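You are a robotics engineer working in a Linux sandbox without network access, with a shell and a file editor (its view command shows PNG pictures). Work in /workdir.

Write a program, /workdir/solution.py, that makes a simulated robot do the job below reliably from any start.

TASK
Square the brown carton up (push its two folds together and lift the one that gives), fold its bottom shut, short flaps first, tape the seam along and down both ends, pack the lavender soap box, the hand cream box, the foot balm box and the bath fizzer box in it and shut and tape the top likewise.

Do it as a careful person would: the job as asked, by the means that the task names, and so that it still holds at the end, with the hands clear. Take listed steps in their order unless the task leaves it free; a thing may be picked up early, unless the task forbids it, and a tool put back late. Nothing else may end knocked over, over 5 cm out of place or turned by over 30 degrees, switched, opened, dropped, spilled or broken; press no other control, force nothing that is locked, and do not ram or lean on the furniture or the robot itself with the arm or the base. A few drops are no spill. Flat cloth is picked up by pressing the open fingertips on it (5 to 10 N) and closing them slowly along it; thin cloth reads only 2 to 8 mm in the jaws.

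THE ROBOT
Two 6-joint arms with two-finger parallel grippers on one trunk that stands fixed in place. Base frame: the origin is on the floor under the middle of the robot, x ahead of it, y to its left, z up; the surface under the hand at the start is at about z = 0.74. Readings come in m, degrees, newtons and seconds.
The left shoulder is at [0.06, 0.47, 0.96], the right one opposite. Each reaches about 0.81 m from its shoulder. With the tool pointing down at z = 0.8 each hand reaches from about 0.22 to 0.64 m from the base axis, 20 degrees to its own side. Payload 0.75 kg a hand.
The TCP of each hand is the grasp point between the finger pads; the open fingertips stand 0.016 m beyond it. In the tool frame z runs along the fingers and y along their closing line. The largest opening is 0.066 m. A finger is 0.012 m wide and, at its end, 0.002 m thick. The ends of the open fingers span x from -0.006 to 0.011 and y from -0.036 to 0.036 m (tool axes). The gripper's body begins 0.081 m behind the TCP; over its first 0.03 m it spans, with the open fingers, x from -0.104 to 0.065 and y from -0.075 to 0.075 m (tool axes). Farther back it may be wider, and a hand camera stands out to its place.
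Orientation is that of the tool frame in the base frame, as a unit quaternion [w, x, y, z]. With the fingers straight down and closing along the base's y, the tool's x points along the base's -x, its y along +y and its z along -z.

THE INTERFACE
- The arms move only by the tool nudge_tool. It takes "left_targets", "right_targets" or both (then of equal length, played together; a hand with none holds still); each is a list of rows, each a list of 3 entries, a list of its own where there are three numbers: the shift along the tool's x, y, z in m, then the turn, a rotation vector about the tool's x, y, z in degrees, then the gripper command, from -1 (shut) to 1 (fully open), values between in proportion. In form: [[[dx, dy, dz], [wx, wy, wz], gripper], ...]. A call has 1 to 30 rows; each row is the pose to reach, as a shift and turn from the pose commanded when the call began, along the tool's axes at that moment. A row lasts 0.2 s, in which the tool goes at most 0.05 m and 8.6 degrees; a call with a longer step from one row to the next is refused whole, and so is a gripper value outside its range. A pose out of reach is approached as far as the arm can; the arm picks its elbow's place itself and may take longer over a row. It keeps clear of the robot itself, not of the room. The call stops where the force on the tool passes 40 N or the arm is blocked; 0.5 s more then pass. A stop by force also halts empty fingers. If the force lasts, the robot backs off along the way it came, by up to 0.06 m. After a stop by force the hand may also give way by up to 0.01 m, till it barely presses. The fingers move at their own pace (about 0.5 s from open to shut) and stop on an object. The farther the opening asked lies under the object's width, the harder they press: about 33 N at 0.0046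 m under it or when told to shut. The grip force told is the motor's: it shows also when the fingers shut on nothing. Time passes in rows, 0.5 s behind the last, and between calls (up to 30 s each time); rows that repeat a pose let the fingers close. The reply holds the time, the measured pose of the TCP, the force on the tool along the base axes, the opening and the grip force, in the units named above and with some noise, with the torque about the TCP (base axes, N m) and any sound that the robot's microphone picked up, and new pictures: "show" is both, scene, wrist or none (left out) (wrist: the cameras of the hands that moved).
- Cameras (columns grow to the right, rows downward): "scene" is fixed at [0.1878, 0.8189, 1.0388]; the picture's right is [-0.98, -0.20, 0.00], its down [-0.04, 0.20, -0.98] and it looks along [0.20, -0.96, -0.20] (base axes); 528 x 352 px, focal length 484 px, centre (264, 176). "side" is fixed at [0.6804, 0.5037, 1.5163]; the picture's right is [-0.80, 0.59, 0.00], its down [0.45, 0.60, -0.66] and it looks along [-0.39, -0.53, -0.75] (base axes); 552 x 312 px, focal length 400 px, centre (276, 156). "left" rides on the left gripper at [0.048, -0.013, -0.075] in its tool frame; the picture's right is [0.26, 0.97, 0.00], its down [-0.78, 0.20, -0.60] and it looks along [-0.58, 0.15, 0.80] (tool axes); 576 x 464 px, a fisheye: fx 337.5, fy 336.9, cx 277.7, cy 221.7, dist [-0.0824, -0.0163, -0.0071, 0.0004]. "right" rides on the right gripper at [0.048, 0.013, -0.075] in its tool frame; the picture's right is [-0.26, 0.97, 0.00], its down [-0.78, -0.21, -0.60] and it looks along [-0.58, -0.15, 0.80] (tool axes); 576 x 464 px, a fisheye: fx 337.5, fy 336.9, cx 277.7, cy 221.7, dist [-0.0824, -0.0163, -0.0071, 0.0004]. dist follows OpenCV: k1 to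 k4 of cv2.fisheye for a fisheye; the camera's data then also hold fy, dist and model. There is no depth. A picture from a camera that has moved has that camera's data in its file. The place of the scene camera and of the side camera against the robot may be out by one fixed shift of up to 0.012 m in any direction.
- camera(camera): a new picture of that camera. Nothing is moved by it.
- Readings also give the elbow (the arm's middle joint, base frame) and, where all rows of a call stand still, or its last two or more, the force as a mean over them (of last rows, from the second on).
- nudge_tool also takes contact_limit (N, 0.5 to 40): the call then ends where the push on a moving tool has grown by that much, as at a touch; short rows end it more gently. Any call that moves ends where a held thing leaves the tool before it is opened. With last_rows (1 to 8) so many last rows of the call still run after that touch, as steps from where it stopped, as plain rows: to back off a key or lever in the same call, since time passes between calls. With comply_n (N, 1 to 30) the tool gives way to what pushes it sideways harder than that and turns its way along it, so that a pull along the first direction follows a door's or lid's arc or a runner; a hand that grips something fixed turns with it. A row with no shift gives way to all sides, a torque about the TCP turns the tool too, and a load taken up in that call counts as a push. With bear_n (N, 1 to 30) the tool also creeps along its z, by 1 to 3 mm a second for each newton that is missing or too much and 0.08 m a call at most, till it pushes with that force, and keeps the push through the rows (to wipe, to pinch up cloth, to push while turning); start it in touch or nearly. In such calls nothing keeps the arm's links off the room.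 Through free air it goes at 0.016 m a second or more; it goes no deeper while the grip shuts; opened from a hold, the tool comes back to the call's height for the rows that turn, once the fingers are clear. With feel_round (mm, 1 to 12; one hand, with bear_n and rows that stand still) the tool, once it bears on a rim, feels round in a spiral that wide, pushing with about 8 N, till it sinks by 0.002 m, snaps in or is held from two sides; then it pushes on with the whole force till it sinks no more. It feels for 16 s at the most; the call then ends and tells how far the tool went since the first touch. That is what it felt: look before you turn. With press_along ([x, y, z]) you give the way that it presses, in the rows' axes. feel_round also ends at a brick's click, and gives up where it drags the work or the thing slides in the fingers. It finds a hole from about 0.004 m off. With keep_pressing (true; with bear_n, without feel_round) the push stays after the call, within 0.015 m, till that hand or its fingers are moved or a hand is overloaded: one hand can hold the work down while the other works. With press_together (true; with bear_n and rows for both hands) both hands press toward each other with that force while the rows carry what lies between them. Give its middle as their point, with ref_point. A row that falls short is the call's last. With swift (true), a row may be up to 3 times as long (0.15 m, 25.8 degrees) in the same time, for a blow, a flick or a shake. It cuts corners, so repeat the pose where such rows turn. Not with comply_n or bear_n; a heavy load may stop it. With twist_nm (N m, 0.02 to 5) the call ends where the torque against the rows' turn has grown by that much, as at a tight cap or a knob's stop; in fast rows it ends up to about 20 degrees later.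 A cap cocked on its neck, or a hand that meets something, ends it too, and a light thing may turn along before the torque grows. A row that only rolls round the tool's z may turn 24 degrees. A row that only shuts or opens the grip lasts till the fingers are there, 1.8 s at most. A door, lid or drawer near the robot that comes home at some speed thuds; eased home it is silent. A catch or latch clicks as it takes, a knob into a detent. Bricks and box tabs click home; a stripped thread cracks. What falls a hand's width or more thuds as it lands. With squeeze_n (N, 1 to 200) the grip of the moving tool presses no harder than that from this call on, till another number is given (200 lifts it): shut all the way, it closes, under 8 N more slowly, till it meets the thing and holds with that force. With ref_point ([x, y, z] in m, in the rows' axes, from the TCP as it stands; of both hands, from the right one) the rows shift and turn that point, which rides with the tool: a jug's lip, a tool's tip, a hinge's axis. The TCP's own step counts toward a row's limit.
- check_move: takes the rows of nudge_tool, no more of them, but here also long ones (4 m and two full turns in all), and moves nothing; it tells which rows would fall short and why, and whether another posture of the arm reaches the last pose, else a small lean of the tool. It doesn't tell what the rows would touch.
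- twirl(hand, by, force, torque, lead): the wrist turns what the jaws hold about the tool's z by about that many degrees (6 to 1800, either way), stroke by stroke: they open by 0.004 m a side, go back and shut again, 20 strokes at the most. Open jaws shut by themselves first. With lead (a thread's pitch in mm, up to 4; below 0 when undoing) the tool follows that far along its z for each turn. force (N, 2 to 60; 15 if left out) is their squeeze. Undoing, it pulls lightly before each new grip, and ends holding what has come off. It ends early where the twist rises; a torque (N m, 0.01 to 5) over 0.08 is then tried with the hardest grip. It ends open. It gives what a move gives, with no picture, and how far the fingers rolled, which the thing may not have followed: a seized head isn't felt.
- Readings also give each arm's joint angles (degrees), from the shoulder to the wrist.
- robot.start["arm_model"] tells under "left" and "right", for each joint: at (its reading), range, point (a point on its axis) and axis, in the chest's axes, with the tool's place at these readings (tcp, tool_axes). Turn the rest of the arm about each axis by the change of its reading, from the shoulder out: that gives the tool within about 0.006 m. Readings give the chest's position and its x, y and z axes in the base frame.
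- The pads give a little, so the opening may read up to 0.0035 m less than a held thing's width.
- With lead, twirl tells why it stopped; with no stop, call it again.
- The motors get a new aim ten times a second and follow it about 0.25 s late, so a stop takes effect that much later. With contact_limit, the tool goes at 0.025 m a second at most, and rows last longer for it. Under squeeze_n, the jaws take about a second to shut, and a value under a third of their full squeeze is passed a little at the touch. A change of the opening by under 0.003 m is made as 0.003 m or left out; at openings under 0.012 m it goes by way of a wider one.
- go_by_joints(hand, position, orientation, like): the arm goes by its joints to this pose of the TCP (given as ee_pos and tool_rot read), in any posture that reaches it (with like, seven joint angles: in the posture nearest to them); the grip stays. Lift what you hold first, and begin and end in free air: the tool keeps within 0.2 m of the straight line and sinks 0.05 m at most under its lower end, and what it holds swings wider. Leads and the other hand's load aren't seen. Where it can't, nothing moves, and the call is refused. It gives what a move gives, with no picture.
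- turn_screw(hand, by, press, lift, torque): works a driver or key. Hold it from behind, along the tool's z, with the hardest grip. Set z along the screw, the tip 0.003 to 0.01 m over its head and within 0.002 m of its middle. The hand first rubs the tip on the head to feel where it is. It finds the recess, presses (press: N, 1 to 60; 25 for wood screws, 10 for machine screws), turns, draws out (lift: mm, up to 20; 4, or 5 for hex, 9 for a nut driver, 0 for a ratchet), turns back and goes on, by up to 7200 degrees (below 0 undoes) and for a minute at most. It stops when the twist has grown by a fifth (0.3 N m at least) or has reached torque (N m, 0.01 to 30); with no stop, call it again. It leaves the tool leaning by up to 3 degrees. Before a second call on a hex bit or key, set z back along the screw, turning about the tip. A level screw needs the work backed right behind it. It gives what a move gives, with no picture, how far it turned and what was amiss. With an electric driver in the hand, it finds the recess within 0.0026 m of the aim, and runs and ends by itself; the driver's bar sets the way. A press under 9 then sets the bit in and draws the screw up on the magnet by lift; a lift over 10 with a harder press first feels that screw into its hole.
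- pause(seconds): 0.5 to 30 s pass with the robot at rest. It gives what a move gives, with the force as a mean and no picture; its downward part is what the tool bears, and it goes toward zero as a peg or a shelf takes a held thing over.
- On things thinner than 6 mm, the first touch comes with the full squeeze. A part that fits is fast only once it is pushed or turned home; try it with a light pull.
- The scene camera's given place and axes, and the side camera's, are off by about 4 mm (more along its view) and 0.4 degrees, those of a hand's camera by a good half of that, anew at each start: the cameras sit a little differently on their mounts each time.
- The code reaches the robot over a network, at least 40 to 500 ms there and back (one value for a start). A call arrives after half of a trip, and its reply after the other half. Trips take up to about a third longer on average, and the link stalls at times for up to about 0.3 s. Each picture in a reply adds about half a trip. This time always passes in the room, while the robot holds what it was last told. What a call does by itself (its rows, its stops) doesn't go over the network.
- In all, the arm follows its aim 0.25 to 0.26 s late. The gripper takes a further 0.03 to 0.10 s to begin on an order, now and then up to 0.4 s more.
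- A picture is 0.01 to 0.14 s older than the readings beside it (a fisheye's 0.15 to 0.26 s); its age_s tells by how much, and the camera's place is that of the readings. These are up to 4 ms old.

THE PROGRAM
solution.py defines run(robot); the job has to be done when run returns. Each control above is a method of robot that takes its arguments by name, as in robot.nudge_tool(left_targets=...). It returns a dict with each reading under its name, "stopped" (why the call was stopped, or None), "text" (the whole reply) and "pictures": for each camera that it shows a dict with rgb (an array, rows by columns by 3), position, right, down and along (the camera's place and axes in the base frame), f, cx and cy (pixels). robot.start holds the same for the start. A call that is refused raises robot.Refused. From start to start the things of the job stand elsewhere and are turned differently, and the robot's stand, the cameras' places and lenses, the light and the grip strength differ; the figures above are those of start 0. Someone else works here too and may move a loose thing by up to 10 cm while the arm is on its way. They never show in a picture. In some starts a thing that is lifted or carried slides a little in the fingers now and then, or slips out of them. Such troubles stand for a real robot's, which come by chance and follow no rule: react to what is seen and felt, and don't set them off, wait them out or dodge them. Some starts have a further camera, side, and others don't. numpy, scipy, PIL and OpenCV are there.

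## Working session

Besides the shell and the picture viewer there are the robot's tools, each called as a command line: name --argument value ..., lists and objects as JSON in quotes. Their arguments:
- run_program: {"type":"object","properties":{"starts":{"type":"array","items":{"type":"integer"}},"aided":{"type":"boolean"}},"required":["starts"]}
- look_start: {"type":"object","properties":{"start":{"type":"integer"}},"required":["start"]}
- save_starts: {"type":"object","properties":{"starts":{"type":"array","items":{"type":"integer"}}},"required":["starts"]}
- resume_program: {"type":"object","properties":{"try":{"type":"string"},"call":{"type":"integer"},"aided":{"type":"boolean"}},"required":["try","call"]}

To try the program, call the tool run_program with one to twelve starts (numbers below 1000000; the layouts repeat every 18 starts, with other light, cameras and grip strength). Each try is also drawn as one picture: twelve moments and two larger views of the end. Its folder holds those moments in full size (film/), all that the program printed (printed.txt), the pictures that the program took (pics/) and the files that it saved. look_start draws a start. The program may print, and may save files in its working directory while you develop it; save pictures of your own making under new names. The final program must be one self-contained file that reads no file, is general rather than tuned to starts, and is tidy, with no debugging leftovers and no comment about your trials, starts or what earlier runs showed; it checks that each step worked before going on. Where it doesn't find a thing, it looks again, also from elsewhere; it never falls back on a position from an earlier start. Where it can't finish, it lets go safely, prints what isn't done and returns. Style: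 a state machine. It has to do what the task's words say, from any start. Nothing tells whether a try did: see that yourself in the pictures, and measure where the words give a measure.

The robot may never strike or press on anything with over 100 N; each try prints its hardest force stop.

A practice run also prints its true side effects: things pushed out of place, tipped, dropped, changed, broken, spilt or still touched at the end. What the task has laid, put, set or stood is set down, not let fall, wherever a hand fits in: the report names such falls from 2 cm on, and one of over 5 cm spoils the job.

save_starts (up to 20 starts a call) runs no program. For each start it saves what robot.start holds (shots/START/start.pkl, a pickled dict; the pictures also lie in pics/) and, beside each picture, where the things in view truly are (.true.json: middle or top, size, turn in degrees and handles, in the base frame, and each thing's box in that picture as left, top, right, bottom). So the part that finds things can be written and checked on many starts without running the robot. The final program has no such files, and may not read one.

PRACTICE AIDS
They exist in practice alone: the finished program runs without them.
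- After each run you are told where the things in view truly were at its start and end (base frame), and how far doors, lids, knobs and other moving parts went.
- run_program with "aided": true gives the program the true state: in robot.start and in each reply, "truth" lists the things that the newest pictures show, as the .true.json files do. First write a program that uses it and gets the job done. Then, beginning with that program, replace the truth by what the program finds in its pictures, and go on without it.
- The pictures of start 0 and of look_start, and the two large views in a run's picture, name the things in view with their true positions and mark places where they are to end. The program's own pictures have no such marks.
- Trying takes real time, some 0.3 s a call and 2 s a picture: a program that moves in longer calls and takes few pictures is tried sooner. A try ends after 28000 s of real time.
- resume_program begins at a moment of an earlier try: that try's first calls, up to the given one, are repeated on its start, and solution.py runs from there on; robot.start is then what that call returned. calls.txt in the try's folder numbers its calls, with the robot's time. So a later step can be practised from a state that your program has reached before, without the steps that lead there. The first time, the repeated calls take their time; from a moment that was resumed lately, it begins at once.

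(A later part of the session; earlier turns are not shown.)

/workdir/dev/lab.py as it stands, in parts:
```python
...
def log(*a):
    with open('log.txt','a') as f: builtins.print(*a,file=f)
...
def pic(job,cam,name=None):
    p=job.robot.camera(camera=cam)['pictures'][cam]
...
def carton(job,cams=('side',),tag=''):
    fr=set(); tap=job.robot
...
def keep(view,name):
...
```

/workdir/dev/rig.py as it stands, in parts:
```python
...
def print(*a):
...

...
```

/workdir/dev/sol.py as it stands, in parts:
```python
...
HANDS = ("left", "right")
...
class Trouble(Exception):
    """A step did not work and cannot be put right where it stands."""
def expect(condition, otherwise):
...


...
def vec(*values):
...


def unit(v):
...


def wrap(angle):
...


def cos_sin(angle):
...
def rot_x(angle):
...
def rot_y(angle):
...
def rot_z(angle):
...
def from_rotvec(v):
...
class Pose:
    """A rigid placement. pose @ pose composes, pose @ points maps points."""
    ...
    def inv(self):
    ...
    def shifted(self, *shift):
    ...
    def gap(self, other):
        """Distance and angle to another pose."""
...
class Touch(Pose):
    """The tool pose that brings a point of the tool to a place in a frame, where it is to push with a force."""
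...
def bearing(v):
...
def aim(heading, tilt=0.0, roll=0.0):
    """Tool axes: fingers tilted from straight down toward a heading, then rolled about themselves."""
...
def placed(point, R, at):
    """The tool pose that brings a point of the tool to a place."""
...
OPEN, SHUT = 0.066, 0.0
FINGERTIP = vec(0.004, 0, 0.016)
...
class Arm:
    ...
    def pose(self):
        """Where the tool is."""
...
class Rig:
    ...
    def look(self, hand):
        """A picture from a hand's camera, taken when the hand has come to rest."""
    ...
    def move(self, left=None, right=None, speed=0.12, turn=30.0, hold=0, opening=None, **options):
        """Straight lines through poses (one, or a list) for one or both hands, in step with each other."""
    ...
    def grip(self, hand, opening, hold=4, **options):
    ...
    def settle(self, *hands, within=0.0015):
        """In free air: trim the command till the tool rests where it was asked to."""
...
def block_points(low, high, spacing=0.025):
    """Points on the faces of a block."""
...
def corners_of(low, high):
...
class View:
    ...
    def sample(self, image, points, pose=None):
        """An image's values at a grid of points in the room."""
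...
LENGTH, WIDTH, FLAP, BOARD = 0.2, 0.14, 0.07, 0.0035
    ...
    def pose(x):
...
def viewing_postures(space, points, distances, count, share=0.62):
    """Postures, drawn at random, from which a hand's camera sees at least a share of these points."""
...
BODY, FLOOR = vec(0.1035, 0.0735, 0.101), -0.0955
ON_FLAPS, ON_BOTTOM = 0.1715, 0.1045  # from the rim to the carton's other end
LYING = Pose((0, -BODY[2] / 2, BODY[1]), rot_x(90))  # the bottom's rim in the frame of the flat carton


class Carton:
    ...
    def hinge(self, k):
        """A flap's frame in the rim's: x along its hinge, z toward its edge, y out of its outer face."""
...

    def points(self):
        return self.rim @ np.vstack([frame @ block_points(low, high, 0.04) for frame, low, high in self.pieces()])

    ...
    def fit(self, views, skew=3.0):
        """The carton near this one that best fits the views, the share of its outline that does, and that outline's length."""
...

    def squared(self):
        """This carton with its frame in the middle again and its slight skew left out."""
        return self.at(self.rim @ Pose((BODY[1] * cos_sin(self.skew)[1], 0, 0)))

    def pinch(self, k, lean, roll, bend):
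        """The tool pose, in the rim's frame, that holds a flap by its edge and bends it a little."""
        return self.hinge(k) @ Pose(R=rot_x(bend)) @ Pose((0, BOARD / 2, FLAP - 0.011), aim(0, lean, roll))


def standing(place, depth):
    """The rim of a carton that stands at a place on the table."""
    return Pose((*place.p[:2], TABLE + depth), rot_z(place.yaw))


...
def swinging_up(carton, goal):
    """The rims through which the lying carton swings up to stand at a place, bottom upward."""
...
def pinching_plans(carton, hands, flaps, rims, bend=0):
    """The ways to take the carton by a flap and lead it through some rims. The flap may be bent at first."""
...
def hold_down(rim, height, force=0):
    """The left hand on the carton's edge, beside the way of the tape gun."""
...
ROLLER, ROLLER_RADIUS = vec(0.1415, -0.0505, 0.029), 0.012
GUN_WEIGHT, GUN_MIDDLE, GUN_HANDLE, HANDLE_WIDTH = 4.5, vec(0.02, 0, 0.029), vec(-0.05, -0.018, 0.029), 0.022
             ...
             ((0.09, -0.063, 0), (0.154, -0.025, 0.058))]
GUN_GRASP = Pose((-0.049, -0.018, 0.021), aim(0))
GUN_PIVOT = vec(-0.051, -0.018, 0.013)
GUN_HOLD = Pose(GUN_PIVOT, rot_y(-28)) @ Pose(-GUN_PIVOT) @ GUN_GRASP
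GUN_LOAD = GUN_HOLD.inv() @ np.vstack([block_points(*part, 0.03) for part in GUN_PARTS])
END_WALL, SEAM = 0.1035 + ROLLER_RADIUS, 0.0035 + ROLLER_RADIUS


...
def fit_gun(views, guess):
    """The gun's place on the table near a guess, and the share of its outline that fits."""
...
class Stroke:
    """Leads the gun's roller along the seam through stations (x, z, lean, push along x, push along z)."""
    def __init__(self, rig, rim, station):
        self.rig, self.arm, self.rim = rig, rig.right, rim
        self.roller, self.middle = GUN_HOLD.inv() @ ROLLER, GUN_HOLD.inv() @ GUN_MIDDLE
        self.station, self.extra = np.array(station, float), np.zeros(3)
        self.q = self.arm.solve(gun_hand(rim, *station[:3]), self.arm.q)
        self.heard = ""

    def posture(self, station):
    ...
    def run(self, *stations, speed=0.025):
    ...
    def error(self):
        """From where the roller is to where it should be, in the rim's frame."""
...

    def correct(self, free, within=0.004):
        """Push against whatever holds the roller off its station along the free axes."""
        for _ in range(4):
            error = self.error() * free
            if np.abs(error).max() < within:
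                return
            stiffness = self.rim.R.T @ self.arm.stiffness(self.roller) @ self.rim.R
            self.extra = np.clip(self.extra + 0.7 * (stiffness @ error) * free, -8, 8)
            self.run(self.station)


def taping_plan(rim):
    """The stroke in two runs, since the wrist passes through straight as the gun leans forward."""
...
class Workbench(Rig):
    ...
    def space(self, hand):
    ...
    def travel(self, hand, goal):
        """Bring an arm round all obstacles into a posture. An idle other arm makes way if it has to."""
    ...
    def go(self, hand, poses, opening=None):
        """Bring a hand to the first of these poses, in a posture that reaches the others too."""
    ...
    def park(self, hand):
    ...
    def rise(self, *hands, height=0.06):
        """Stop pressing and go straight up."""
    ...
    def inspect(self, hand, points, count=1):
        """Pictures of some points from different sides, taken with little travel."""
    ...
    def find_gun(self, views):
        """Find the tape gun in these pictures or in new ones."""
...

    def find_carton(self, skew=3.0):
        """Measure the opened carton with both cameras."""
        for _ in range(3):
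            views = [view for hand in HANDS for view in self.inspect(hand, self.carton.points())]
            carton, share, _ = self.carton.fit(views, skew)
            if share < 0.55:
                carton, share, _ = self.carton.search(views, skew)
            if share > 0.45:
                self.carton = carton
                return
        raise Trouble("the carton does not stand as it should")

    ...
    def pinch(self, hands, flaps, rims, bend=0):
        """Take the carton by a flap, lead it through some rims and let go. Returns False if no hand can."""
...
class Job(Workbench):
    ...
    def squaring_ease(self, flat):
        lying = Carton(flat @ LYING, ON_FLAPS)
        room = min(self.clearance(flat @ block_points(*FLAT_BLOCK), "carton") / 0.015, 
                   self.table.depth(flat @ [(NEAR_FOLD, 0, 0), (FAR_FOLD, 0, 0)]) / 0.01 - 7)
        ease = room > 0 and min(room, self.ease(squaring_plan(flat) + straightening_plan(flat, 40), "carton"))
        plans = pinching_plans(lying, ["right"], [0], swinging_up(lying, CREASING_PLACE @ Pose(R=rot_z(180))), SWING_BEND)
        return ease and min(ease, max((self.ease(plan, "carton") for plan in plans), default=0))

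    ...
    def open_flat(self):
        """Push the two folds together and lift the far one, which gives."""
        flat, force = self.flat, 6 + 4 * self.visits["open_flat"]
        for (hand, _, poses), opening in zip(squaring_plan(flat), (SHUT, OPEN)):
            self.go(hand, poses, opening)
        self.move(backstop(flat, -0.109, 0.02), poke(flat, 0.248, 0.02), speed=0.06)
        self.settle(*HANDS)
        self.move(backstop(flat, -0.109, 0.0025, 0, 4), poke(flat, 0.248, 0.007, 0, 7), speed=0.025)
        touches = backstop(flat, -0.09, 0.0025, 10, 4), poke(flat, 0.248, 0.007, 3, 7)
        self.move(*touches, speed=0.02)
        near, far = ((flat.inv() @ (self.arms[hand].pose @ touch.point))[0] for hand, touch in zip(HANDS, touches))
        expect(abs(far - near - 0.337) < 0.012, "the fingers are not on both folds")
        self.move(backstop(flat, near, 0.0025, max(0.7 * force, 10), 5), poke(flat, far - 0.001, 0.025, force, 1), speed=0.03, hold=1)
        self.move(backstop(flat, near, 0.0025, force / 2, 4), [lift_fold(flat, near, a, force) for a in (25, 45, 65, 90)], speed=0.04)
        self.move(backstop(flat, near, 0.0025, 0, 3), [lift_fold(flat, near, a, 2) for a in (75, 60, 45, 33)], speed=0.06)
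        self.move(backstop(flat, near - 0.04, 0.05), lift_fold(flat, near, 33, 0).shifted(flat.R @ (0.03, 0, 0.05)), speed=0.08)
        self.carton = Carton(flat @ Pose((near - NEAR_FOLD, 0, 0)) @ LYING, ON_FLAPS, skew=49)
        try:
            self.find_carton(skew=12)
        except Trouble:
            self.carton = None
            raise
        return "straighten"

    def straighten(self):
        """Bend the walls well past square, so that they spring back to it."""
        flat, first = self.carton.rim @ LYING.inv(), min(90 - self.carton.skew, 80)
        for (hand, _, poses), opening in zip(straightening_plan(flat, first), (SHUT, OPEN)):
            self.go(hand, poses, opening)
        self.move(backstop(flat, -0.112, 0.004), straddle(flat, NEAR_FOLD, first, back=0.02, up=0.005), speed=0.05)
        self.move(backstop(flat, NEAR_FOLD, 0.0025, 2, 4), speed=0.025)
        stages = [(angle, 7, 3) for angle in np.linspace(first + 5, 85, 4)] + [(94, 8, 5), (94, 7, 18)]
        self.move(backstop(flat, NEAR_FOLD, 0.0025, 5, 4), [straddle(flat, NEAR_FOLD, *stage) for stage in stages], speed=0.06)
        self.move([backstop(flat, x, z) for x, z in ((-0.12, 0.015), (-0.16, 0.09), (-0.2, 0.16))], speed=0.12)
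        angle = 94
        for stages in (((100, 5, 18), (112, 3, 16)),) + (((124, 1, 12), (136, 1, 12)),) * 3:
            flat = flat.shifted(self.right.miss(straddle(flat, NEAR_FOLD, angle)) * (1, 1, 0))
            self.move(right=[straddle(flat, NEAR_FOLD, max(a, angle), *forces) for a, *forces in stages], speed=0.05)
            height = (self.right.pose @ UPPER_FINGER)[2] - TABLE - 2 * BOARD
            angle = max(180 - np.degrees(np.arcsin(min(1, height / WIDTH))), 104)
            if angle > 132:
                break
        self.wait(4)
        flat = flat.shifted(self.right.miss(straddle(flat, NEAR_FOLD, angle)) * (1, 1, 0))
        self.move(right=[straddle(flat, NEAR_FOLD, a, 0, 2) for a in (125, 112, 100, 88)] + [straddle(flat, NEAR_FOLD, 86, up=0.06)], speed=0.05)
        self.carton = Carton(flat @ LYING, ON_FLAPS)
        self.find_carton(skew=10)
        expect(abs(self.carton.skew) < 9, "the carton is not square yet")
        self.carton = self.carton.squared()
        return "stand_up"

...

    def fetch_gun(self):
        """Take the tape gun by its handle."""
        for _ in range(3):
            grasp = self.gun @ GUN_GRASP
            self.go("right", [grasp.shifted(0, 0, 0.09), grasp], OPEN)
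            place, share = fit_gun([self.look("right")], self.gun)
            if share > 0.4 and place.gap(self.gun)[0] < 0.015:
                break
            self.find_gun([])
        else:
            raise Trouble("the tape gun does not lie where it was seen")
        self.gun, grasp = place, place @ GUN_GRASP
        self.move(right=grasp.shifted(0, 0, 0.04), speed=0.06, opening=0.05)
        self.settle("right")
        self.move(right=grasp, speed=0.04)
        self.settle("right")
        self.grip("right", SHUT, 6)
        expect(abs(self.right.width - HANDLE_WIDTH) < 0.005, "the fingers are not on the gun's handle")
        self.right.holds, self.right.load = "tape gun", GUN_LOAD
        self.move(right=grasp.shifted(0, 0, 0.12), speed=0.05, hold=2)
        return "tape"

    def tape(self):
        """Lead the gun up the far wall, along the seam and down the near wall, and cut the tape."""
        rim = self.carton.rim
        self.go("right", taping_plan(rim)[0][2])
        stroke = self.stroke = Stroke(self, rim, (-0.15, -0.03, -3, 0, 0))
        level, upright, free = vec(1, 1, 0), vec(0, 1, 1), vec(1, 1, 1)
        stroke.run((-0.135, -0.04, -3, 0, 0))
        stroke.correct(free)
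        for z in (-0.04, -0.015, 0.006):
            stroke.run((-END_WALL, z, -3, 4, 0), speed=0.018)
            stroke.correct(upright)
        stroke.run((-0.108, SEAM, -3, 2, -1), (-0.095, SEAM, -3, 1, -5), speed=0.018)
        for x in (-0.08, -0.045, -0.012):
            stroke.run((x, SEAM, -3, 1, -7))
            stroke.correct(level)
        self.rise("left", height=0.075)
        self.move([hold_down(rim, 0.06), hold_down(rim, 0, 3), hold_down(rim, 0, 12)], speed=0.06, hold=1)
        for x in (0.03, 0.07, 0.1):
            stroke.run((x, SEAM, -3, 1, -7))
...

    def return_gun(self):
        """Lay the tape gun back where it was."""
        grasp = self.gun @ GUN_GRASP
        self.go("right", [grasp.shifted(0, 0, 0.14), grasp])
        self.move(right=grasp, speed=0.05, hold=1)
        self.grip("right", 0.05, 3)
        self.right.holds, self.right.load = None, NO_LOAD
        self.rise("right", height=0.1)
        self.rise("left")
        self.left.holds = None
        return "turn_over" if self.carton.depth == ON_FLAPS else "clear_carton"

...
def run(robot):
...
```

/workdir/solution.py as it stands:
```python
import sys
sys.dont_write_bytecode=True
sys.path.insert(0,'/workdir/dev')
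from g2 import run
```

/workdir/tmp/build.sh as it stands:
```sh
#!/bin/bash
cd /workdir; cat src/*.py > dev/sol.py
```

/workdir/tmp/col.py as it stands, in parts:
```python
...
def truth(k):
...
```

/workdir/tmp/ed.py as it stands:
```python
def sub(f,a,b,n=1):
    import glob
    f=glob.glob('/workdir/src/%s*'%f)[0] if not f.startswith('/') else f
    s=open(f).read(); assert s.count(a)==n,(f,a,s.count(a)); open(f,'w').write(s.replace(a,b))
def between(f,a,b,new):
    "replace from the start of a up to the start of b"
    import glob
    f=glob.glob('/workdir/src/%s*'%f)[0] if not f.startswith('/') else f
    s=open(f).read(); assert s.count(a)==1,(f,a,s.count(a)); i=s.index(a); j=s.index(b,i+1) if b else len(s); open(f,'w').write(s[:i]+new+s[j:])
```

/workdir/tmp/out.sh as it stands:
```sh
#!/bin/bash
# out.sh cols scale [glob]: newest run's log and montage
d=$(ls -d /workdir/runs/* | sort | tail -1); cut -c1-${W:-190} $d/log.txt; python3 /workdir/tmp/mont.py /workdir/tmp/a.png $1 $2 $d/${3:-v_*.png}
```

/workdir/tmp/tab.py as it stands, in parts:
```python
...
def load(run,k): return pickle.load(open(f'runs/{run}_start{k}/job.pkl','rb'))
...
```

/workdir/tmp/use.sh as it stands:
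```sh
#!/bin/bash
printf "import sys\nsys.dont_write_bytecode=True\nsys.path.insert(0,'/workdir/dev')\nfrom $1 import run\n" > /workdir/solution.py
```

View /workdir/tmp/a.png

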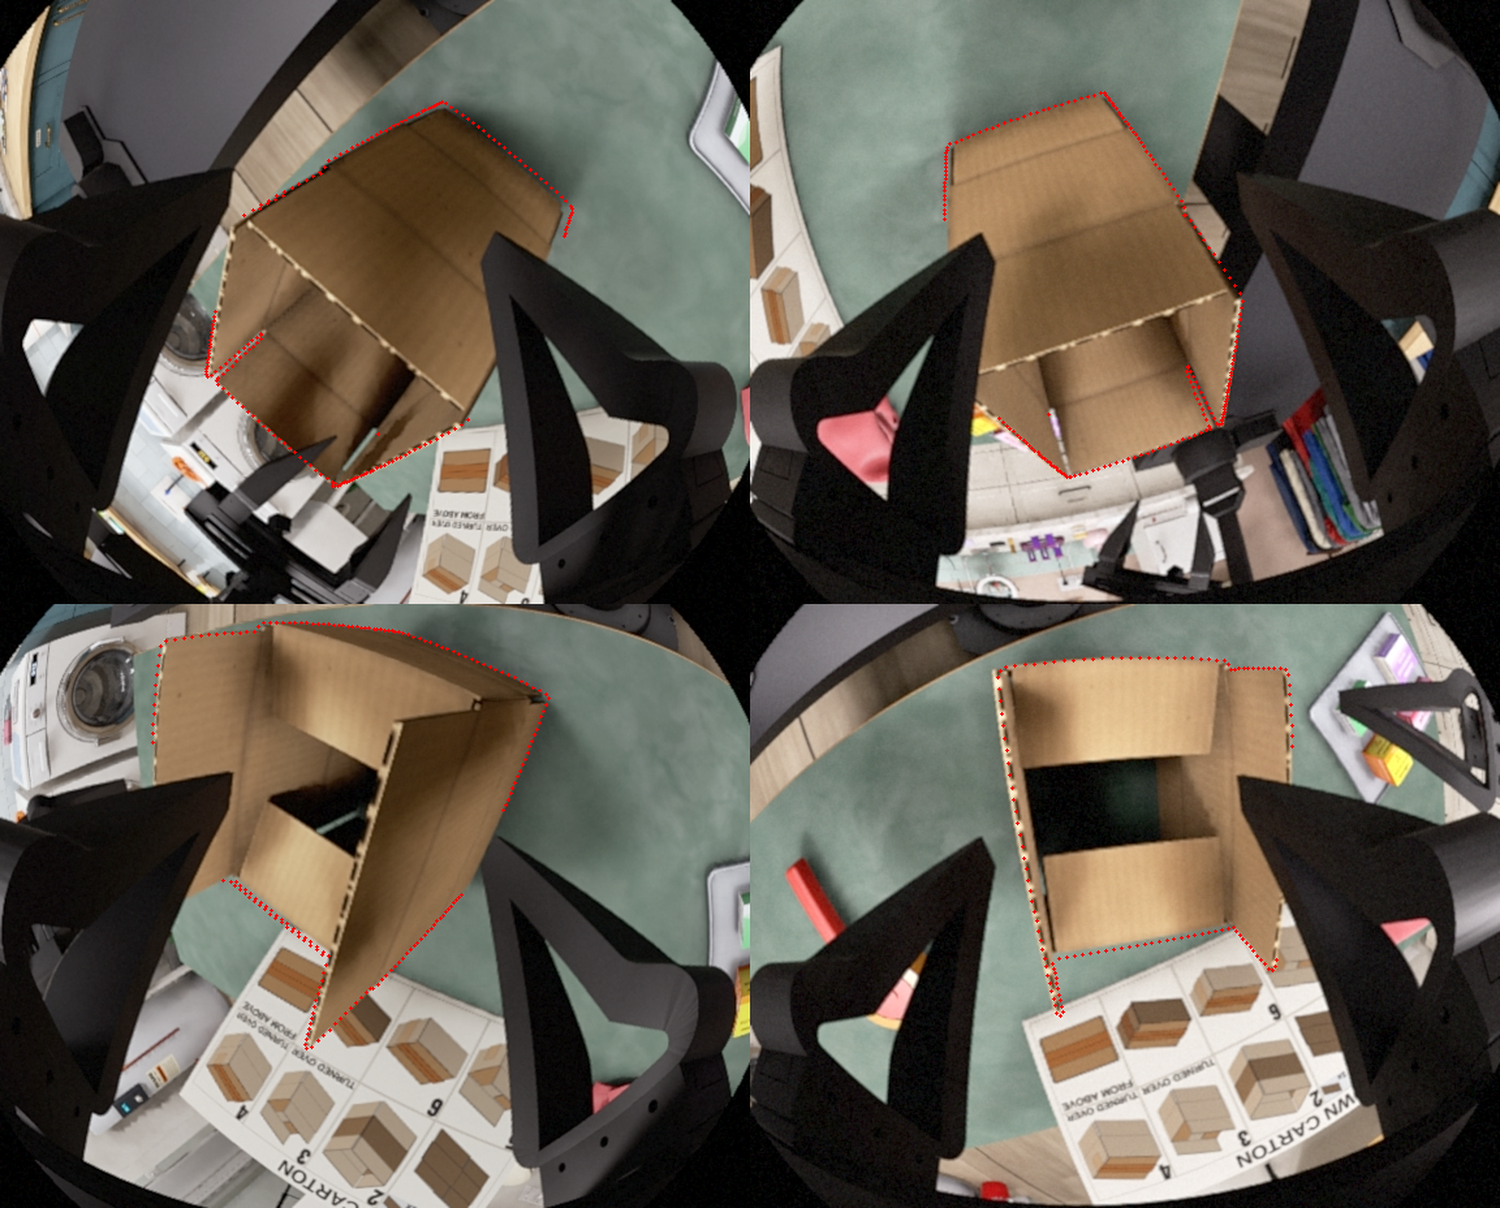

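```bash
cd /workdir && cat > tmp/c6.py <<'EOF'
import sys,glob,pickle,time; sys.dont_write_bytecode=True; sys.path.insert(0,'/workdir/dev')
from lab import *
old=Carton.pieces
def mk(a,b,c):
    def pieces(self):
        return [(Pose(),(-a,-BODY[1],-self.depth),(a,BODY[1],0)),(Pose(),(-BODY[0],-b,c-self.depth),(BODY[0],b,-BOARD))]+old(self)[1:]
    return pieces
for n in (189,211,243,260):
    c,views,tr=pickle.load(open(f'/workdir/runs/056_start1/fit_{n}.pkl','rb'))
    W=[np.array(tr['brown carton'+w]['centre']) for w in ('',' back wall',' left wall',' right wall')]; print(n,(W[0]+W[1])/2,(W[2]+W[3])/2,tr['brown carton']['yaw'])
    mid=(W[0]+W[1])/2
    for name,p in (('old',old),('notch',mk(.1,.07,BOARD)),('filled',mk(.1,.0735,BOARD)),('filled0',mk(.1,.0735,0))):
        Carton.pieces=p; out=[]
        for vs in (views,views[:1],views[1:]):
            s,sh,cnt=c.fit(vs); s=s.squared(); out.append('%s %.1f sk %.1f %.2f'%(np.round(1e3*(s.rim@vec(0,0,-.0505)-mid)[:2]),s.rim.yaw,c.fit(vs)[0].skew,sh))
        print('  ',name,' | '.join(out))
EOF
python3 tmp/c6.py
```

```text
189 [ 0.474 -0.057  0.814] [ 0.474 -0.057  0.814] -105.0
   old [ -2. -10.] -105.6 sk -1.2 0.74 | [ -2. -11.] -105.4 sk -0.6 0.80 | [-2. -8.] -105.1 sk -0.5 0.81
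   notch [-2. -9.] -105.5 sk -1.1 0.77 | [-2. -9.] -105.5 sk -1.0 0.82 | [-2. -8.] -105.1 sk -0.5 0.81
   filled [-2. -9.] -105.5 sk -1.0 0.77 | [ -2. -10.] -105.5 sk -1.2 0.82 | [-2. -8.] -105.0 sk -0.4 0.82
   filled0 [ -2. -10.] -105.6 sk -1.2 0.67 | [ -2. -11.] -105.4 sk -0.6 0.74 | [-2. -8.] -105.1 sk -0.5 0.73
211 [ 0.382 -0.091  0.861] [ 0.381 -0.092  0.861] -70.0
   old [-0. -4.] -71.3 sk 0.4 0.65 | [ -0. -10.] -71.4 sk 1.0 0.70 | [-3. -4.] -70.8 sk 1.9 0.74
   notch [-1. -7.] -71.0 sk 1.0 0.77 | [-1. -8.] -71.2 sk 1.4 0.82 | [-2. -7.] -70.9 sk 1.8 0.78
   filled [-1. -6.] -71.0 sk 1.3 0.72 | [-1. -7.] -71.2 sk 0.9 0.74 | [-2. -6.] -70.8 sk 1.8 0.76
   filled0 [-1. -4.] -71.3 sk 0.1 0.68 | [ -1. -10.] -71.0 sk 1.4 0.75 | [-3. -4.] -70.8 sk 1.7 0.78
243 [ 0.379 -0.081  0.861] [ 0.379 -0.081  0.861] -74.0
   old [ -2. -11.] 103.6 sk 0.7 0.67 | [ -4. -11.] 104.9 sk 1.5 0.96 | [ 3. -7.] 105.3 sk 3.1 0.68
   notch [-1. -8.] 104.4 sk 2.6 0.81 | [ -4. -11.] 105.2 sk 2.7 0.97 | [-1. -9.] 104.9 sk 3.0 0.94
   filled [ -2. -10.] 104.3 sk 1.1 0.77 | [ -3. -11.] 104.8 sk 1.5 0.94 | [-1. -8.] 104.7 sk 3.0 0.79
   filled0 [ -2. -10.] 103.7 sk 0.7 0.73 | [ -4. -11.] 105.0 sk 1.7 0.95 | [-1. -8.] 104.9 sk 3.1 0.79
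260 [ 0.386 -0.102  0.861] [ 0.386 -0.101  0.861] -15.0
   old [-1. -9.] 164.3 sk 2.1 0.71 | [-0. -9.] 164.2 sk 2.0 0.71 | [ -2. -12.] 165.3 sk 3.4 0.72
   notch [-1. -8.] 164.5 sk 2.6 0.80 | [-1. -8.] 164.6 sk 2.5 0.75 | [ -2. -11.] 165.1 sk 3.4 0.92
   filled [-1. -8.] 164.3 sk 2.3 0.80 | [-1. -8.] 164.2 sk 1.9 0.78 | [ -2. -12.] 165.4 sk 3.7 0.88
   filled0 [-1. -8.] 164.4 sk 2.4 0.79 | [-0. -9.] 164.3 sk 2.1 0.73 | [ -2. -12.] 165.4 sk 3.7 0.88
```

```bash
cd /workdir/tmp && python3 - <<'EOF'
from ed import *
between('60_carton','    def pieces(self):','    def points(self):','''    def pieces(self):
        """The long walls, the end walls and the flaps, each as a frame in the rim's and two corners."""
        return ([(Pose(), (-LENGTH / 2, -BODY[1], -self.depth), (LENGTH / 2, BODY[1], 0)),
                 (Pose(), (-BODY[0], -WIDTH / 2, BOARD - self.depth), (BODY[0], WIDTH / 2, -BOARD))]
                + [(self.hinge(k), (-half, 0, 0), (half, BOARD, FLAP)) for k, half in enumerate((0.097, 0.067) * 2)])

    def parts(self):
        c, s = cos_sin(self.skew)
        sheared = self.rim @ Pose((0, (c - 1) * BODY[1], 0), np.array([[1, s, 0], [0, c, 0], [0, 0, 1]]))
        return [sheared @ (frame @ corners_of(low, high)) for frame, low, high in self.pieces()]

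''')
between('60_carton','    def squared(self):','    def pinch(self','')
sub('60_carton','''def standing(place, depth):''','''def lying(skew):
    """The bottom's rim in the frame of the flat carton, when that has been opened to within so much of square."""
    return Pose((BODY[1] * cos_sin(skew)[1], -BODY[2] / 2, BODY[1]), rot_x(90))


def standing(place, depth):''')
sub('60_carton','''LYING = Pose((0, -BODY[2] / 2, BODY[1]), rot_x(90))  # the bottom's rim in the frame of the flat carton
''','')
sub('80_job','''        lying = Carton(flat @ LYING, ON_FLAPS)
''','''        opened = Carton(flat @ lying(0), ON_FLAPS)
''')
sub('80_job','''pinching_plans(lying, ["right"], [0], swinging_up(lying, ''','''pinching_plans(opened, ["right"], [0], swinging_up(opened, ''')
sub('80_job','@ LYING, ON_FLAPS, skew=49)','@ lying(49), ON_FLAPS, skew=49)')
sub('80_job','self.carton.rim @ LYING.inv()','self.carton.rim @ lying(self.carton.skew).inv()')
sub('80_job','Carton(flat @ LYING, ON_FLAPS)','Carton(flat @ lying(0), ON_FLAPS)')
sub('80_job','''        self.carton = self.carton.squared()
''','')
sub('70_bench','''    def find_carton(self, skew=3.0):
        """Measure the opened carton with both cameras."""
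        for _ in range(3):
            views = [view for hand in HANDS for view in self.inspect(hand, self.carton.points())]''','''    def find_carton(self, skew=3.0):
        """Measure the opened carton with two pictures, from the hands that are free."""
        hands = [hand for hand in HANDS if not self.arms[hand].holds]
        for _ in range(3):
            views = [view for hand in hands for view in self.inspect(hand, self.carton.points(), 2 // len(hands))]''')
sub('65_gun','''GUN_GRASP = Pose((-0.049, -0.018, 0.021), aim(0))
GUN_PIVOT = vec(-0.051, -0.018, 0.013)
GUN_HOLD = Pose(GUN_PIVOT, rot_y(-28))''','''GUN_GRASP = placed(FINGERTIP, aim(0), (-0.061, -0.018, 0))
GUN_PIVOT = vec(-0.06, -0.018, 0.012)
GUN_HOLD = Pose(GUN_PIVOT, rot_y(-32))''')
between('80_job','    def fetch_gun(self):','    def return_gun(self):','''    def fetch_gun(self):
        """Take the tape gun by its handle, with the fingertips on the table, so that it always sits the same in the hand."""
        self.find_carton()
        for _ in range(3):
            grasp = self.gun @ GUN_GRASP
            self.go("right", [grasp.shifted(0, 0, 0.09), grasp], OPEN)
            place, share = fit_gun([self.look("right")], self.gun)
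            if share > 0.4 and place.gap(self.gun)[0] < 0.015:
                break
            self.find_gun([])
        else:
            raise Trouble("the tape gun does not lie where it was seen")
        self.gun, grasp = place, place @ GUN_GRASP
        self.move(right=[grasp.shifted(0, 0, 0.05), grasp.shifted(0, 0, 0.01)], speed=0.06, opening=0.046)
        self.settle("right")
        self.move(right=Touch(grasp, FINGERTIP, np.eye(3), FINGERTIP, (0, 0, 6)), speed=0.025, hold=1)
        self.grip("right", SHUT, 6)
        expect(abs(self.right.width - HANDLE_WIDTH) < 0.005, "the fingers are not on the gun's handle")
        self.right.holds, self.right.load = "tape gun", GUN_LOAD
        self.move(right=[grasp, grasp.shifted(0, 0, 0.14)], speed=0.05, hold=2)
        return "tape"

    def tape(self):
        """Lead the gun up the far wall and along the seam."""
        rim = self.carton.rim
        self.go("right", taping_plan(rim)[0][2])
        stroke = self.stroke = Stroke(self, rim, (-0.15, -0.03, -3, 0, 0))
        stroke.run((-0.128, -0.04, -3, 0, 0))
        stroke.correct(ALL_AXES)
        for x in np.arange(0.002, 0.03, 0.004) - END_WALL:
            stroke.run((x, -0.04, -3, 3, 0), speed=0.018)
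            stroke.correct(ALONG_WALL)
            if stroke.twist() > 0.0005:
                break
        for z in (-0.015, 0.006, SEAM + 0.003):
            stroke.run((x, z, -3, 3, 0), speed=0.018)
            stroke.correct(ALONG_WALL, 0.003)
        stroke.run((max(x, -0.096), SEAM + 0.003, -3, 2, 0), (-0.09, SEAM, -3, 1, -6), speed=0.018)
        for x in (-0.075, -0.045, -0.012):
            stroke.run((x, SEAM, -3, 1, -7))
            stroke.correct(ALONG_TOP)
        self.rise("left", height=0.075)
        self.move([hold_down(rim, 0.06), hold_down(rim, 0, 3), hold_down(rim, 0, 16)], speed=0.06, hold=1)
        for x in (0.03, 0.07, 0.096):
            stroke.run((x, SEAM, -3, 1, -7))
            stroke.correct(ALONG_TOP)
        return "tape_end"

    def tape_end(self):
        """Lead the gun down the near wall and tip it back, which cuts the tape."""
        stroke = self.stroke
        stroke.run((0.102, SEAM, -3, 1, -5), (0.102, SEAM, 30, 0, -3), (0.102, SEAM, 60, 0, -2))
        stroke.correct(ALONG_TOP)
        stroke.run((0.118, SEAM - 0.002, 63, 0, -1), (0.126, 0, 66, 0, 0), (0.124, -0.014, 66, 0, 0), speed=0.018)
        stroke.correct(ALL_AXES)
        for z in (-0.016, -0.028, -0.04):
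            stroke.run((END_WALL, z, 66, -5, 0), speed=0.015)
            stroke.correct(ALONG_WALL)
        for lean in range(56, 10, -10):
            stroke.run((END_WALL, -0.04, lean, -4, 0))
            stroke.correct(ALONG_WALL, 0.01)
            if "snap" in stroke.heard:
                break
        stroke.extra[:] = 0
        stroke.run((0.135, -0.04, lean, 0, 0))
        stroke.run((0.135, 0.05, lean, 0, 0), (0.05, 0.07, -3, 0, 0), (-0.03, 0.08, -3, 0, 0), speed=0.06)
        return "return_gun"

''')
sub('80_job','''        self.move(right=grasp, speed=0.05, hold=1)
        self.grip("right", 0.05, 3)''','''        self.move(right=grasp, speed=0.05, hold=1)
        self.grip("right", 0.046, 3)''')
sub('65_gun','''END_WALL, SEAM = 0.1035 + ROLLER_RADIUS, 0.0035 + ROLLER_RADIUS
''','''END_WALL, SEAM = BODY[0] + ROLLER_RADIUS, BOARD + ROLLER_RADIUS
ALL_AXES, ALONG_TOP, ALONG_WALL = vec(1, 1, 1), vec(1, 1, 0), vec(0, 1, 1)
''')
sub('65_gun','''        self.heard = ""
''','''        self.heard, self.width = "", self.arm.width
''')
sub('65_gun','''    def correct(self, free''','''    def twist(self):
        """How far the handle forces the jaws apart, which it does from about 2 N across the gun."""
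        return self.arm.width - self.width

    def correct(self, free''')
EOF
cd ..; bash tmp/build.sh; grep -n "LYING\|squared" dev/sol.py
cat > dev/cfg.py <<'EOF'
from lab import *
VERBOSE=True
UNTIL=['turn_over']
def true_rim(J):
    t=J.robot.truth; W=[np.array(t['brown carton'+w]['centre']) for w in ('',' back wall',' left wall',' right wall')]
    yaw=bearing(W[3]-W[2]); yaw+=180*(abs(wrap(yaw-J.carton.rim.yaw))>90)
    return Pose(np.mean(W,0)+(0,0,.0505),rot_z(yaw))
def gun_truth(J):
    t=J.robot.truth.get('tape gun')
    if 'tape gun' not in J.robot.fresh: return ''
    g=J.right.pose@GUN_HOLD.inv(); d=unit(np.array(t['centre'])-t['handles'][0]); m=g.R@unit(vec(.093,.018,0))
    w=np.cross(m,d); R=Rotation.from_rotvec(w).as_matrix()@g.R; U=true_rim(J)
    roller=U.inv()@(t['centre']+R@(ROLLER-(0,0,.029)))
    return 'TRUE %s rot %s'%(np.round(1e3*roller),np.round(np.degrees(g.R.T@w)[1:],1))
def tape_pics(J):
    U=J.carton.rim
    for k,(hand,pts) in enumerate((('right',block_points((-.105,-.03,-.05),(-.06,.03,0))),('right',block_points((.06,-.03,-.05),(.105,.03,0))))):
        arm=J.arms[hand]; J.grip(hand,OPEN,2); P=viewing_postures(J.space(hand),U@pts,(.16,.3),150,.9)
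        sg=-1 if k==0 else 1
        q=max(P,key=lambda q:sg*unit(U.inv()@(arm.place(q)@arm.lens.mount.p)-(sg*.1,0,0))[0]); J.travel(hand,q); v=J.look(hand)
        grid=np.stack(np.meshgrid(np.arange(-.08,.08,.0005),np.arange(-.07,.21,.0005)),-1); y,s=grid[...,0],grid[...,1]
        G=np.stack([sg*np.where(s<0,.1035,.1035-s),y,np.where(s<0,s+.0035,.0035)],-1)
        im=v.sample(v.rgb,U@G).transpose(1,0,2).copy(); im[:8,::20]=(0,0,255); im[:16,140]=(255,0,0)
        Image.fromarray(np.clip(255*(im/255.)**.75,0,255).astype(np.uint8)).save('t_%03d_%s.png'%(J.robot.n,'far' if k==0 else 'near'))
def hook(J,G):
    def after(r,t,*a,**k):
        pic(J,'scene')
        log('#%d'%J.robot.n,np.round(t.station*(1e3,1e3,1,1,1)),'err',np.round(1e3*t.error()),'ex',np.round(t.extra),'w %.1f'%(1e3*t.arm.width),'F',np.round(t.rim.R.T@t.arm.force),gun_truth(J))
    G['wrap_method'](Stroke,'correct',after)
    def lifted(r,*a): keep(J.look('right'),'lifted'); log(gun_truth(J))
    G['wrap_method'](Job,'fetch_gun',lifted)
    G['wrap_method'](Job,'return_gun',lambda *a:(J.park('left'),tape_pics(J)))
EOF
bash tmp/use.sh g1
```

```text
1016:# ------------------------------------------------------ the squared carton
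```

resume_program --try "056_start1" --call 275 --aided true

```text
start 1: the program ran to its end; ended at 817 s after 143 calls; force stops 0; side effects: none; picture: runs/059_start1/film.png
truly, at the start (base frame, m): brown carton middle [0.446, -0.038, 0.742], turned -105.0 degrees; lavender soap box middle [0.355, 0.338, 0.759], turned -62.0 degrees; brown carton inside top [0.403, -0.027, 0.813], turned -105.0 degrees; hand cream box middle [0.432, 0.373, 0.761], turned -62.0 degrees; foot balm box middle [0.416, 0.214, 0.758], turned -62.0 degrees; bath fizzer box middle [0.494, 0.247, 0.769], turned -62.0 degrees; brown carton left bottom flap middle [0.374, 0.012, 0.748], turned to 0.0 degrees (shut 90.0, open 0.0); brown carton front bottom flap middle [0.362, -0.016, 0.742], turned to 0.0 degrees (shut 90.0, open 0.0); brown carton left wall middle [0.454, -0.009, 0.748], turned to 2.0 degrees (shut 90.0, open 0.0); brown carton back bottom flap middle [0.327, -0.152, 0.751], turned to 0.0 degrees (shut 90.0, open 0.0); brown carton back wall middle [0.41, -0.174, 0.751], turned to 178.0 degrees (shut 90.0, open 0.0); brown carton right bottom flap middle [0.323, -0.182, 0.744], turned to -0.0 degrees (shut 90.0, open 0.0); brown carton left top flap middle [0.533, -0.03, 0.748], turned to 0.0 degrees (shut 90.0, open 0.0); brown carton front top flap middle [0.529, -0.06, 0.742], turned to 0.0 degrees (shut 90.0, open 0.0); brown carton right wall middle [0.402, -0.203, 0.744], turned to 2.0 degrees (shut 90.0, open 0.0); brown carton back top flap middle [0.494, -0.196, 0.751], turned to 0.0 degrees (shut 90.0, open 0.0)
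truly, at the end (base frame, m): brown carton middle [0.361, -0.17, 0.861], turned -17.0 degrees; lavender soap box middle [0.354, 0.38, 0.759], turned -62.0 degrees; brown carton inside top [0.382, -0.101, 0.906], turned -17.0 degrees; hand cream box middle [0.432, 0.416, 0.761], turned -62.0 degrees; foot balm box middle [0.416, 0.257, 0.758], turned -62.0 degrees; bath fizzer box middle [0.494, 0.29, 0.769], turned -62.0 degrees; brown carton left bottom flap middle [0.32, -0.083, 0.901], turned to 102.3 degrees (shut 90.0, open 0.0); brown carton left wall middle [0.286, -0.072, 0.861], turned to 88.7 degrees (shut 90.0, open 0.0); brown carton front bottom flap middle [0.372, -0.136, 0.912], turned to 90.9 degrees (shut 90.0, open 0.0); brown carton back bottom flap middle [0.396, -0.068, 0.912], turned to 90.9 degrees (shut 90.0, open 0.0); brown carton left top flap middle [0.286, -0.072, 0.779], turned to -0.0 degrees (shut 90.0, open 0.0); brown carton back wall middle [0.406, -0.033, 0.861], turned to 91.3 degrees (shut 90.0, open 0.0); brown carton right bottom flap middle [0.448, -0.121, 0.901], turned to 101.2 degrees (shut 90.0, open 0.0); brown carton back top flap middle [0.406, -0.034, 0.775], turned to 1.1 degrees (shut 90.0, open 0.0); brown carton front top flap middle [0.361, -0.17, 0.775], turned to 0.3 degrees (shut 90.0, open 0.0); brown carton right top flap middle [0.481, -0.132, 0.779], turned to 0.0 degrees (shut 90.0, open 0.0)
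truly, parts that move: brown carton left bottom flap turns from 90 (shut) to 0 (open) degrees: 0 at the start, 0 to 106.8 on the way, 102.3 at the end; brown carton front bottom flap turns from 90 (shut) to 0 (open) degrees: 0 at the start, 0 to 91.2 on the way, 90.9 at the end; brown carton left wall turns from 90 (shut) to 0 (open) degrees: 2 at the start, 2 to 88.7 on the way, 88.7 at the end; brown carton back bottom flap turns from 90 (shut) to 0 (open) degrees: 0 at the start, 0 to 91.2 on the way, 90.9 at the end; brown carton back wall turns from 90 (shut) to 0 (open) degrees: 178 at the start, 91.3 to 178 on the way, 91.3 at the end; brown carton right bottom flap turns from 90 (shut) to 0 (open) degrees: -0 at the start, -0 to 108.1 on the way, 101.2 at the end; brown carton left top flap turns from 90 (shut) to 0 (open) degrees: 0 at the start, 0 to 0 on the way, -0 at the end; brown carton front top flap turns from 90 (shut) to 0 (open) degrees: 0 at the start, 0 to 1 on the way, 0.3 at the end
```

```bash
cd /workdir && W=200 tmp/out.sh 2 1.2 't_*.png'
```

```text
resumed fetch_gun 275
>> fetch gun
   fit#282 [ 0.382 -0.109  0.911] yaw 162.6 skew 1.4 [93. 90. 94. 85.] share 0.78 n 396 moved [-7.  2.]
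TRUE [-299.  313. -127.] rot [ 3.8 -0. ]
   cpu 1.3
SNAP tape call 296 t 623.8
>> tape
#301 [-128.  -40.   -3.    0.    0.] err [-1. -0. -3.] ex [-3. -7. -7.] w 21.8 F [-2. -2. -2.] TRUE [-122.  -18.  -39.] rot [ 3.6 -0.5]
#303 [-113.  -40.   -3.    3.    0.] err [ 3. -2. -1.] ex [-3. -7. -7.] w 21.8 F [-11.  -5.  -4.] TRUE [-116.  -16.  -42.] rot [3.5 0.7]
#305 [-109.  -40.   -3.    3.    0.] err [ 6. -2. -0.] ex [-3. -7. -7.] w 21.8 F [-10.  -5.  -3.] TRUE [-116.  -18.  -42.] rot [4.2 1.2]
#307 [-106.  -40.   -3.    3.    0.] err [ 7. -3. -1.] ex [-3. -7. -7.] w 22.0 F [-11.  -5.  -5.] TRUE [-114.  -18.  -43.] rot [4.3 1.4]
#309 [-102.  -40.   -3.    3.    0.] err [ 9. -3. -1.] ex [-3. -7. -7.] w 22.0 F [-11.  -4.  -3.] TRUE [-114.  -17.  -42.] rot [4. 2.]
#312 [-97. -40.  -3.   3.   0.] err [ 8. -3.  1.] ex [-3. -8. -8.] w 22.2 F [-10.  -4.  -3.] TRUE [-115.  -19.  -45.] rot [4.6 3.7]
#314 [-94. -40.  -3.   3.   0.] err [ 7. -1.  2.] ex [-3. -8. -8.] w 23.1 F [-10.  -5.  -5.] TRUE [-115.  -19.  -48.] rot [4. 5.]
#317 [-94. -15.  -3.   3.   0.] err [ 3. -1.  2.] ex [-3. -6. -6.] w 23.1 F [-5. -1. -8.] TRUE [-116.  -20.  -22.] rot [4.3 6.6]
#319 [-94.   6.  -3.   3.   0.] err [ 2.  0. -1.] ex [-3. -6. -6.] w 23.1 F [-3. -2. -7.] TRUE [-113.  -21.    1.] rot [4.3 6.3]
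#323 [-94.  18.  -3.   3.   0.] err [-10.  -1.  -2.] ex [-3. -5. -7.] w 21.8 F [ 3.  1. -5.] TRUE [-79. -20.  16.] rot [ 4.5 -0.1]
   ! 325 heard: rip
#330 [-75.  16.  -3.   1.  -7.] err [ 4. -5. -2.] ex [-4. -8. -7.] w 21.8 F [ 1.  1. -1.] TRUE [-75. -12.  13.] rot [ 3.1 -0.3]
   ! 331 heard: rip
   ! 332 heard: rip
#336 [-45.  16.  -3.   1.  -7.] err [ 3. -4. -2.] ex [-4. -8. -7.] w 21.8 F [-2. -2.  2.] TRUE [-41. -11.  14.] rot [ 2.8 -1.2]
   ! 337 heard: rip
#342 [-12.  16.  -3.   1.  -7.] err [ 5. -6. -2.] ex [-3. -8. -7.] w 21.8 F [-2. -3.  2.] TRUE [-10.  -9.  14.] rot [ 2.7 -1.3]
   ! 345 heard: rip
#350 [30. 16. -3.  1. -7.] err [ 5. -6. -2.] ex [-2. -8. -7.] w 21.8 F [-4. -3.  4.] TRUE [ 31. -10.  14.] rot [ 3.  -0.8]
   ! 351 heard: rip, rip
#356 [70. 16. -3.  1. -7.] err [ 6. -6. -2.] ex [-2. -8. -7.] w 21.8 F [-2. -2.  3.] TRUE [ 70. -10.  14.] rot [ 3.2 -1.1]
   ! 357 heard: rip
#362 [96. 16. -3.  1. -7.] err [ 4. -5. -1.] ex [-1. -8. -7.] w 21.8 F [-1. -2.  2.] TRUE [ 99. -11.  15.] rot [ 2.8 -1.3]
   cpu 3.2
SNAP tape_end call 363 t 716.3
>> tape end
#367 [102.  16.  60.   0.  -2.] err [-2.  2.  3.] ex [-5. -8. -7.] w 22.0 F [-2.  3. -4.] TRUE [ 97. -17.  19.] rot [ 3.1 -3.4]
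#370 [124. -14.  66.   0.   0.] err [-1.  4.  0.] ex [-3. -2. -6.] w 22.0 F [ 2. -1. -4.] TRUE [117. -18.  -7.] rot [ 3.2 -3.3]
   ! 371 heard: rip
#372 [115. -16.  66.  -5.   0.] err [ 7. -0.  1.] ex [-3. -2. -6.] w 23.8 F [ 5. -3. -6.] TRUE [116.  -7. -33.] rot [  0.9 -10.5]
#374 [115. -28.  66.  -5.   0.] err [ 7.  1. -1.] ex [-3. -2. -6.] w 23.8 F [ 2. -0. -1.] TRUE [115.  -9. -43.] rot [  1.  -10.5]
#376 [115. -40.  66.  -5.   0.] err [7. 2. 1.] ex [-3. -2. -6.] w 23.8 F [ 2.  2. -2.] TRUE [117. -10. -59.] rot [  0.9 -11.2]
#378 [115. -40.  56.  -4.   0.] err [10. -0. -1.] ex [-3. -2. -6.] w 23.8 F [ 4. -6. -7.] TRUE [116.  -7. -56.] rot [  1.1 -10.7]
#380 [115. -40.  46.  -4.   0.] err [13. -1. -7.] ex [-3. -2. -6.] w 23.8 F [ 3. -5. -6.] TRUE [119.  -6. -51.] rot [  0.7 -11.2]
#382 [115. -40.  36.  -4.   0.] err [14. -2. -9.] ex [-3. -2. -6.] w 23.8 F [ 3. -6. -5.] TRUE [123.  -5. -47.] rot [  0.9 -11. ]
   ! 383 heard: snap
#388 [115. -40.  26.  -4.   0.] err [ 16.  -1. -12.] ex [-3. -8. -8.] w 24.0 F [ 2.  4. -3.] TRUE [127.  -4. -42.] rot [  0.4 -11. ]
   cpu 2.2
   box#394 [ 0.383 -0.101  0.861] yaw -17.3 up [-0.002 -0.003 -1.   ] rms 1.1 bbf=90 btf=1 bw=91 fbf=91 lbf=103 ltf=0 lw=88 rbf=101 rw=88
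   est centre [ 0.382 -0.109  0.861] yaw 162.6 skew 1.4 [93. 90. 94. 85.]
SNAP return_gun call 395 t 766.4
>> return gun
   REFUSED 397 go_by_joints it found no way there; nothing moved
   cpu 1.3
   box#417 [ 0.383 -0.102  0.861] yaw -17.5 up [ 0.001  0.    -1.   ] rms 1.1 bbf=90 btf=1 bw=91 fbf=90 ftf=0 lbf=102 ltf=0 lw=88 rbf=101 rtf=0
   est centre [ 0.382 -0.109  0.861] yaw 162.6 skew 1.4 [93. 90. 94. 85.]
SNAP turn_over call 418 t 817.0
```

View /workdir/tmp/a.png

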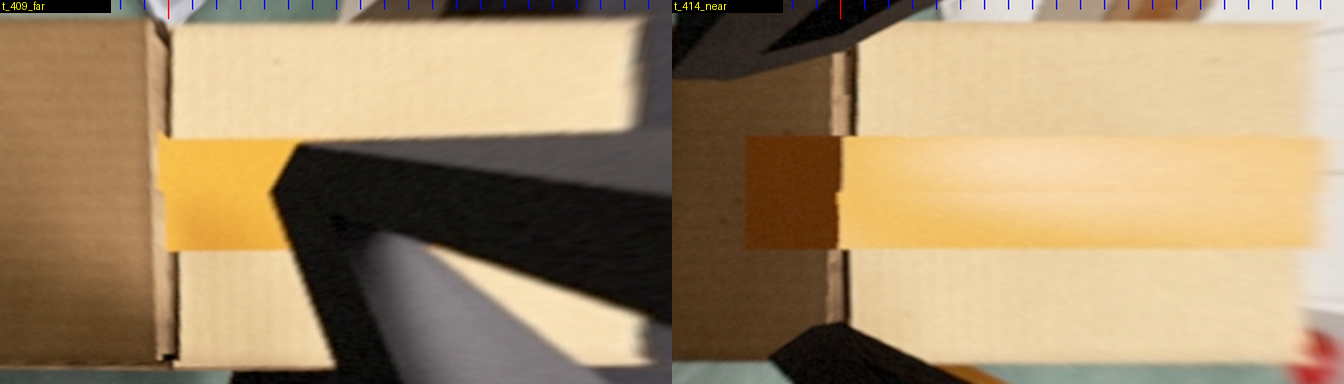

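```bash
cd /workdir; cp dev/cfg.py dev/cfg_tape.py; cat > tmp/h4.py <<'EOF'
import sys,glob,pickle,time; sys.dont_write_bytecode=True; sys.path.insert(0,'/workdir/dev')
from lab import *
j,_,_,tr=pickle.load(open(glob.glob('/workdir/snaps/623.8*')[0],'rb')); r=j.right; print('trim',r.trim,j.gun.p)
for run,lo,hi in (('059',286,296),('058',284,292)):
  for l in open(f'/workdir/runs/{run}_start1/rec.txt'):
    v=np.array(l.split(),float)
    if v[1]==1 and lo<=v[0]<=hi: print(int(v[0]),1e3*(r.place(v[2:8]+r.errors[:6])@FINGERTIP-(0,0,.74)),1e3*(r.place(v[8:14]+r.errors[:6])@FINGERTIP-(0,0,.74)),v[14:17])
EOF
python3 tmp/h4.py; python3 tmp/mont.py tmp/a.png 3 0.8 runs/059_start1/v_lifted.png runs/058_start1/v_347.png runs/058_start1/v_377.png
```

```text
trim [ 0.095 -1.435  0.256 -1.714  0.044  1.677] [ 0.468 -0.437  0.74 ]
286 [ 406.401 -454.774    5.913] [ 407.177 -449.446    7.114] [-0.8 -0.6  2. ]
287 [ 406.109 -458.984    8.265] [ 406.719 -452.146    5.673] [1.5 0.8 0.8]
288 [ 406.121 -461.128   11.727] [ 405.865 -456.037    5.275] [ 4.   0.3 -4.7]
289 [ 406.818 -460.166   15.493] [ 404.445 -456.014    7.6  ] [ 1.9  0.5 -4.4]
290 [ 408.665 -459.134   17.451] [ 406.786 -455.852   10.868] [ 3.5  0.1 -3.2]
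291 [ 404.592 -459.136    3.181] [ 407.371 -455.283    5.798] [ 0.1 -0.7  2.5]
292 [ 404.592 -459.136    3.181] [ 407.235 -455.287    5.381] [0.4 0.  7.6]
293 [ 408.329 -461.181  153.331] [ 401.064 -460.143  139.957] [ 1.7  0.1 -8.1]
294 [ 408.329 -461.181  153.331] [ 401.305 -460.146  140.481] [ 2.5  0.5 -8.7]
296 [ 408.329 -461.181  153.331] [ 401.601 -460.362  140.779] [ 0.8  0.7 -8.2]
284 [ 419.685 -460.057   52.639] [ 416.443 -455.581   44.09 ] [ 1.1 -1.1 -3.5]
285 [ 420.666 -459.502   12.921] [ 422.311 -455.306   14.461] [ 0.5 -0.1  2.3]
286 [ 417.354 -459.073    5.376] [ 419.484 -455.155    6.92 ] [0.5 0.4 2.3]
287 [ 416.335 -458.838    3.864] [ 417.974 -454.872    4.964] [-0.6  0.3  1.8]
288 [ 416.335 -458.838    3.864] [ 417.575 -454.786    4.761] [-2.6 -0.2  2.5]
289 [ 416.335 -458.838    3.864] [ 417.575 -454.786    4.761] [-1.7 -0.2  2.7]
291 [ 418.951 -460.589  150.565] [ 411.217 -459.257  136.803] [ 0.5  0.6 -6.7]
292 [ 418.951 -460.589  150.565] [ 411.52  -459.261  137.2  ] [ 0.3  0.1 -7.1]
```

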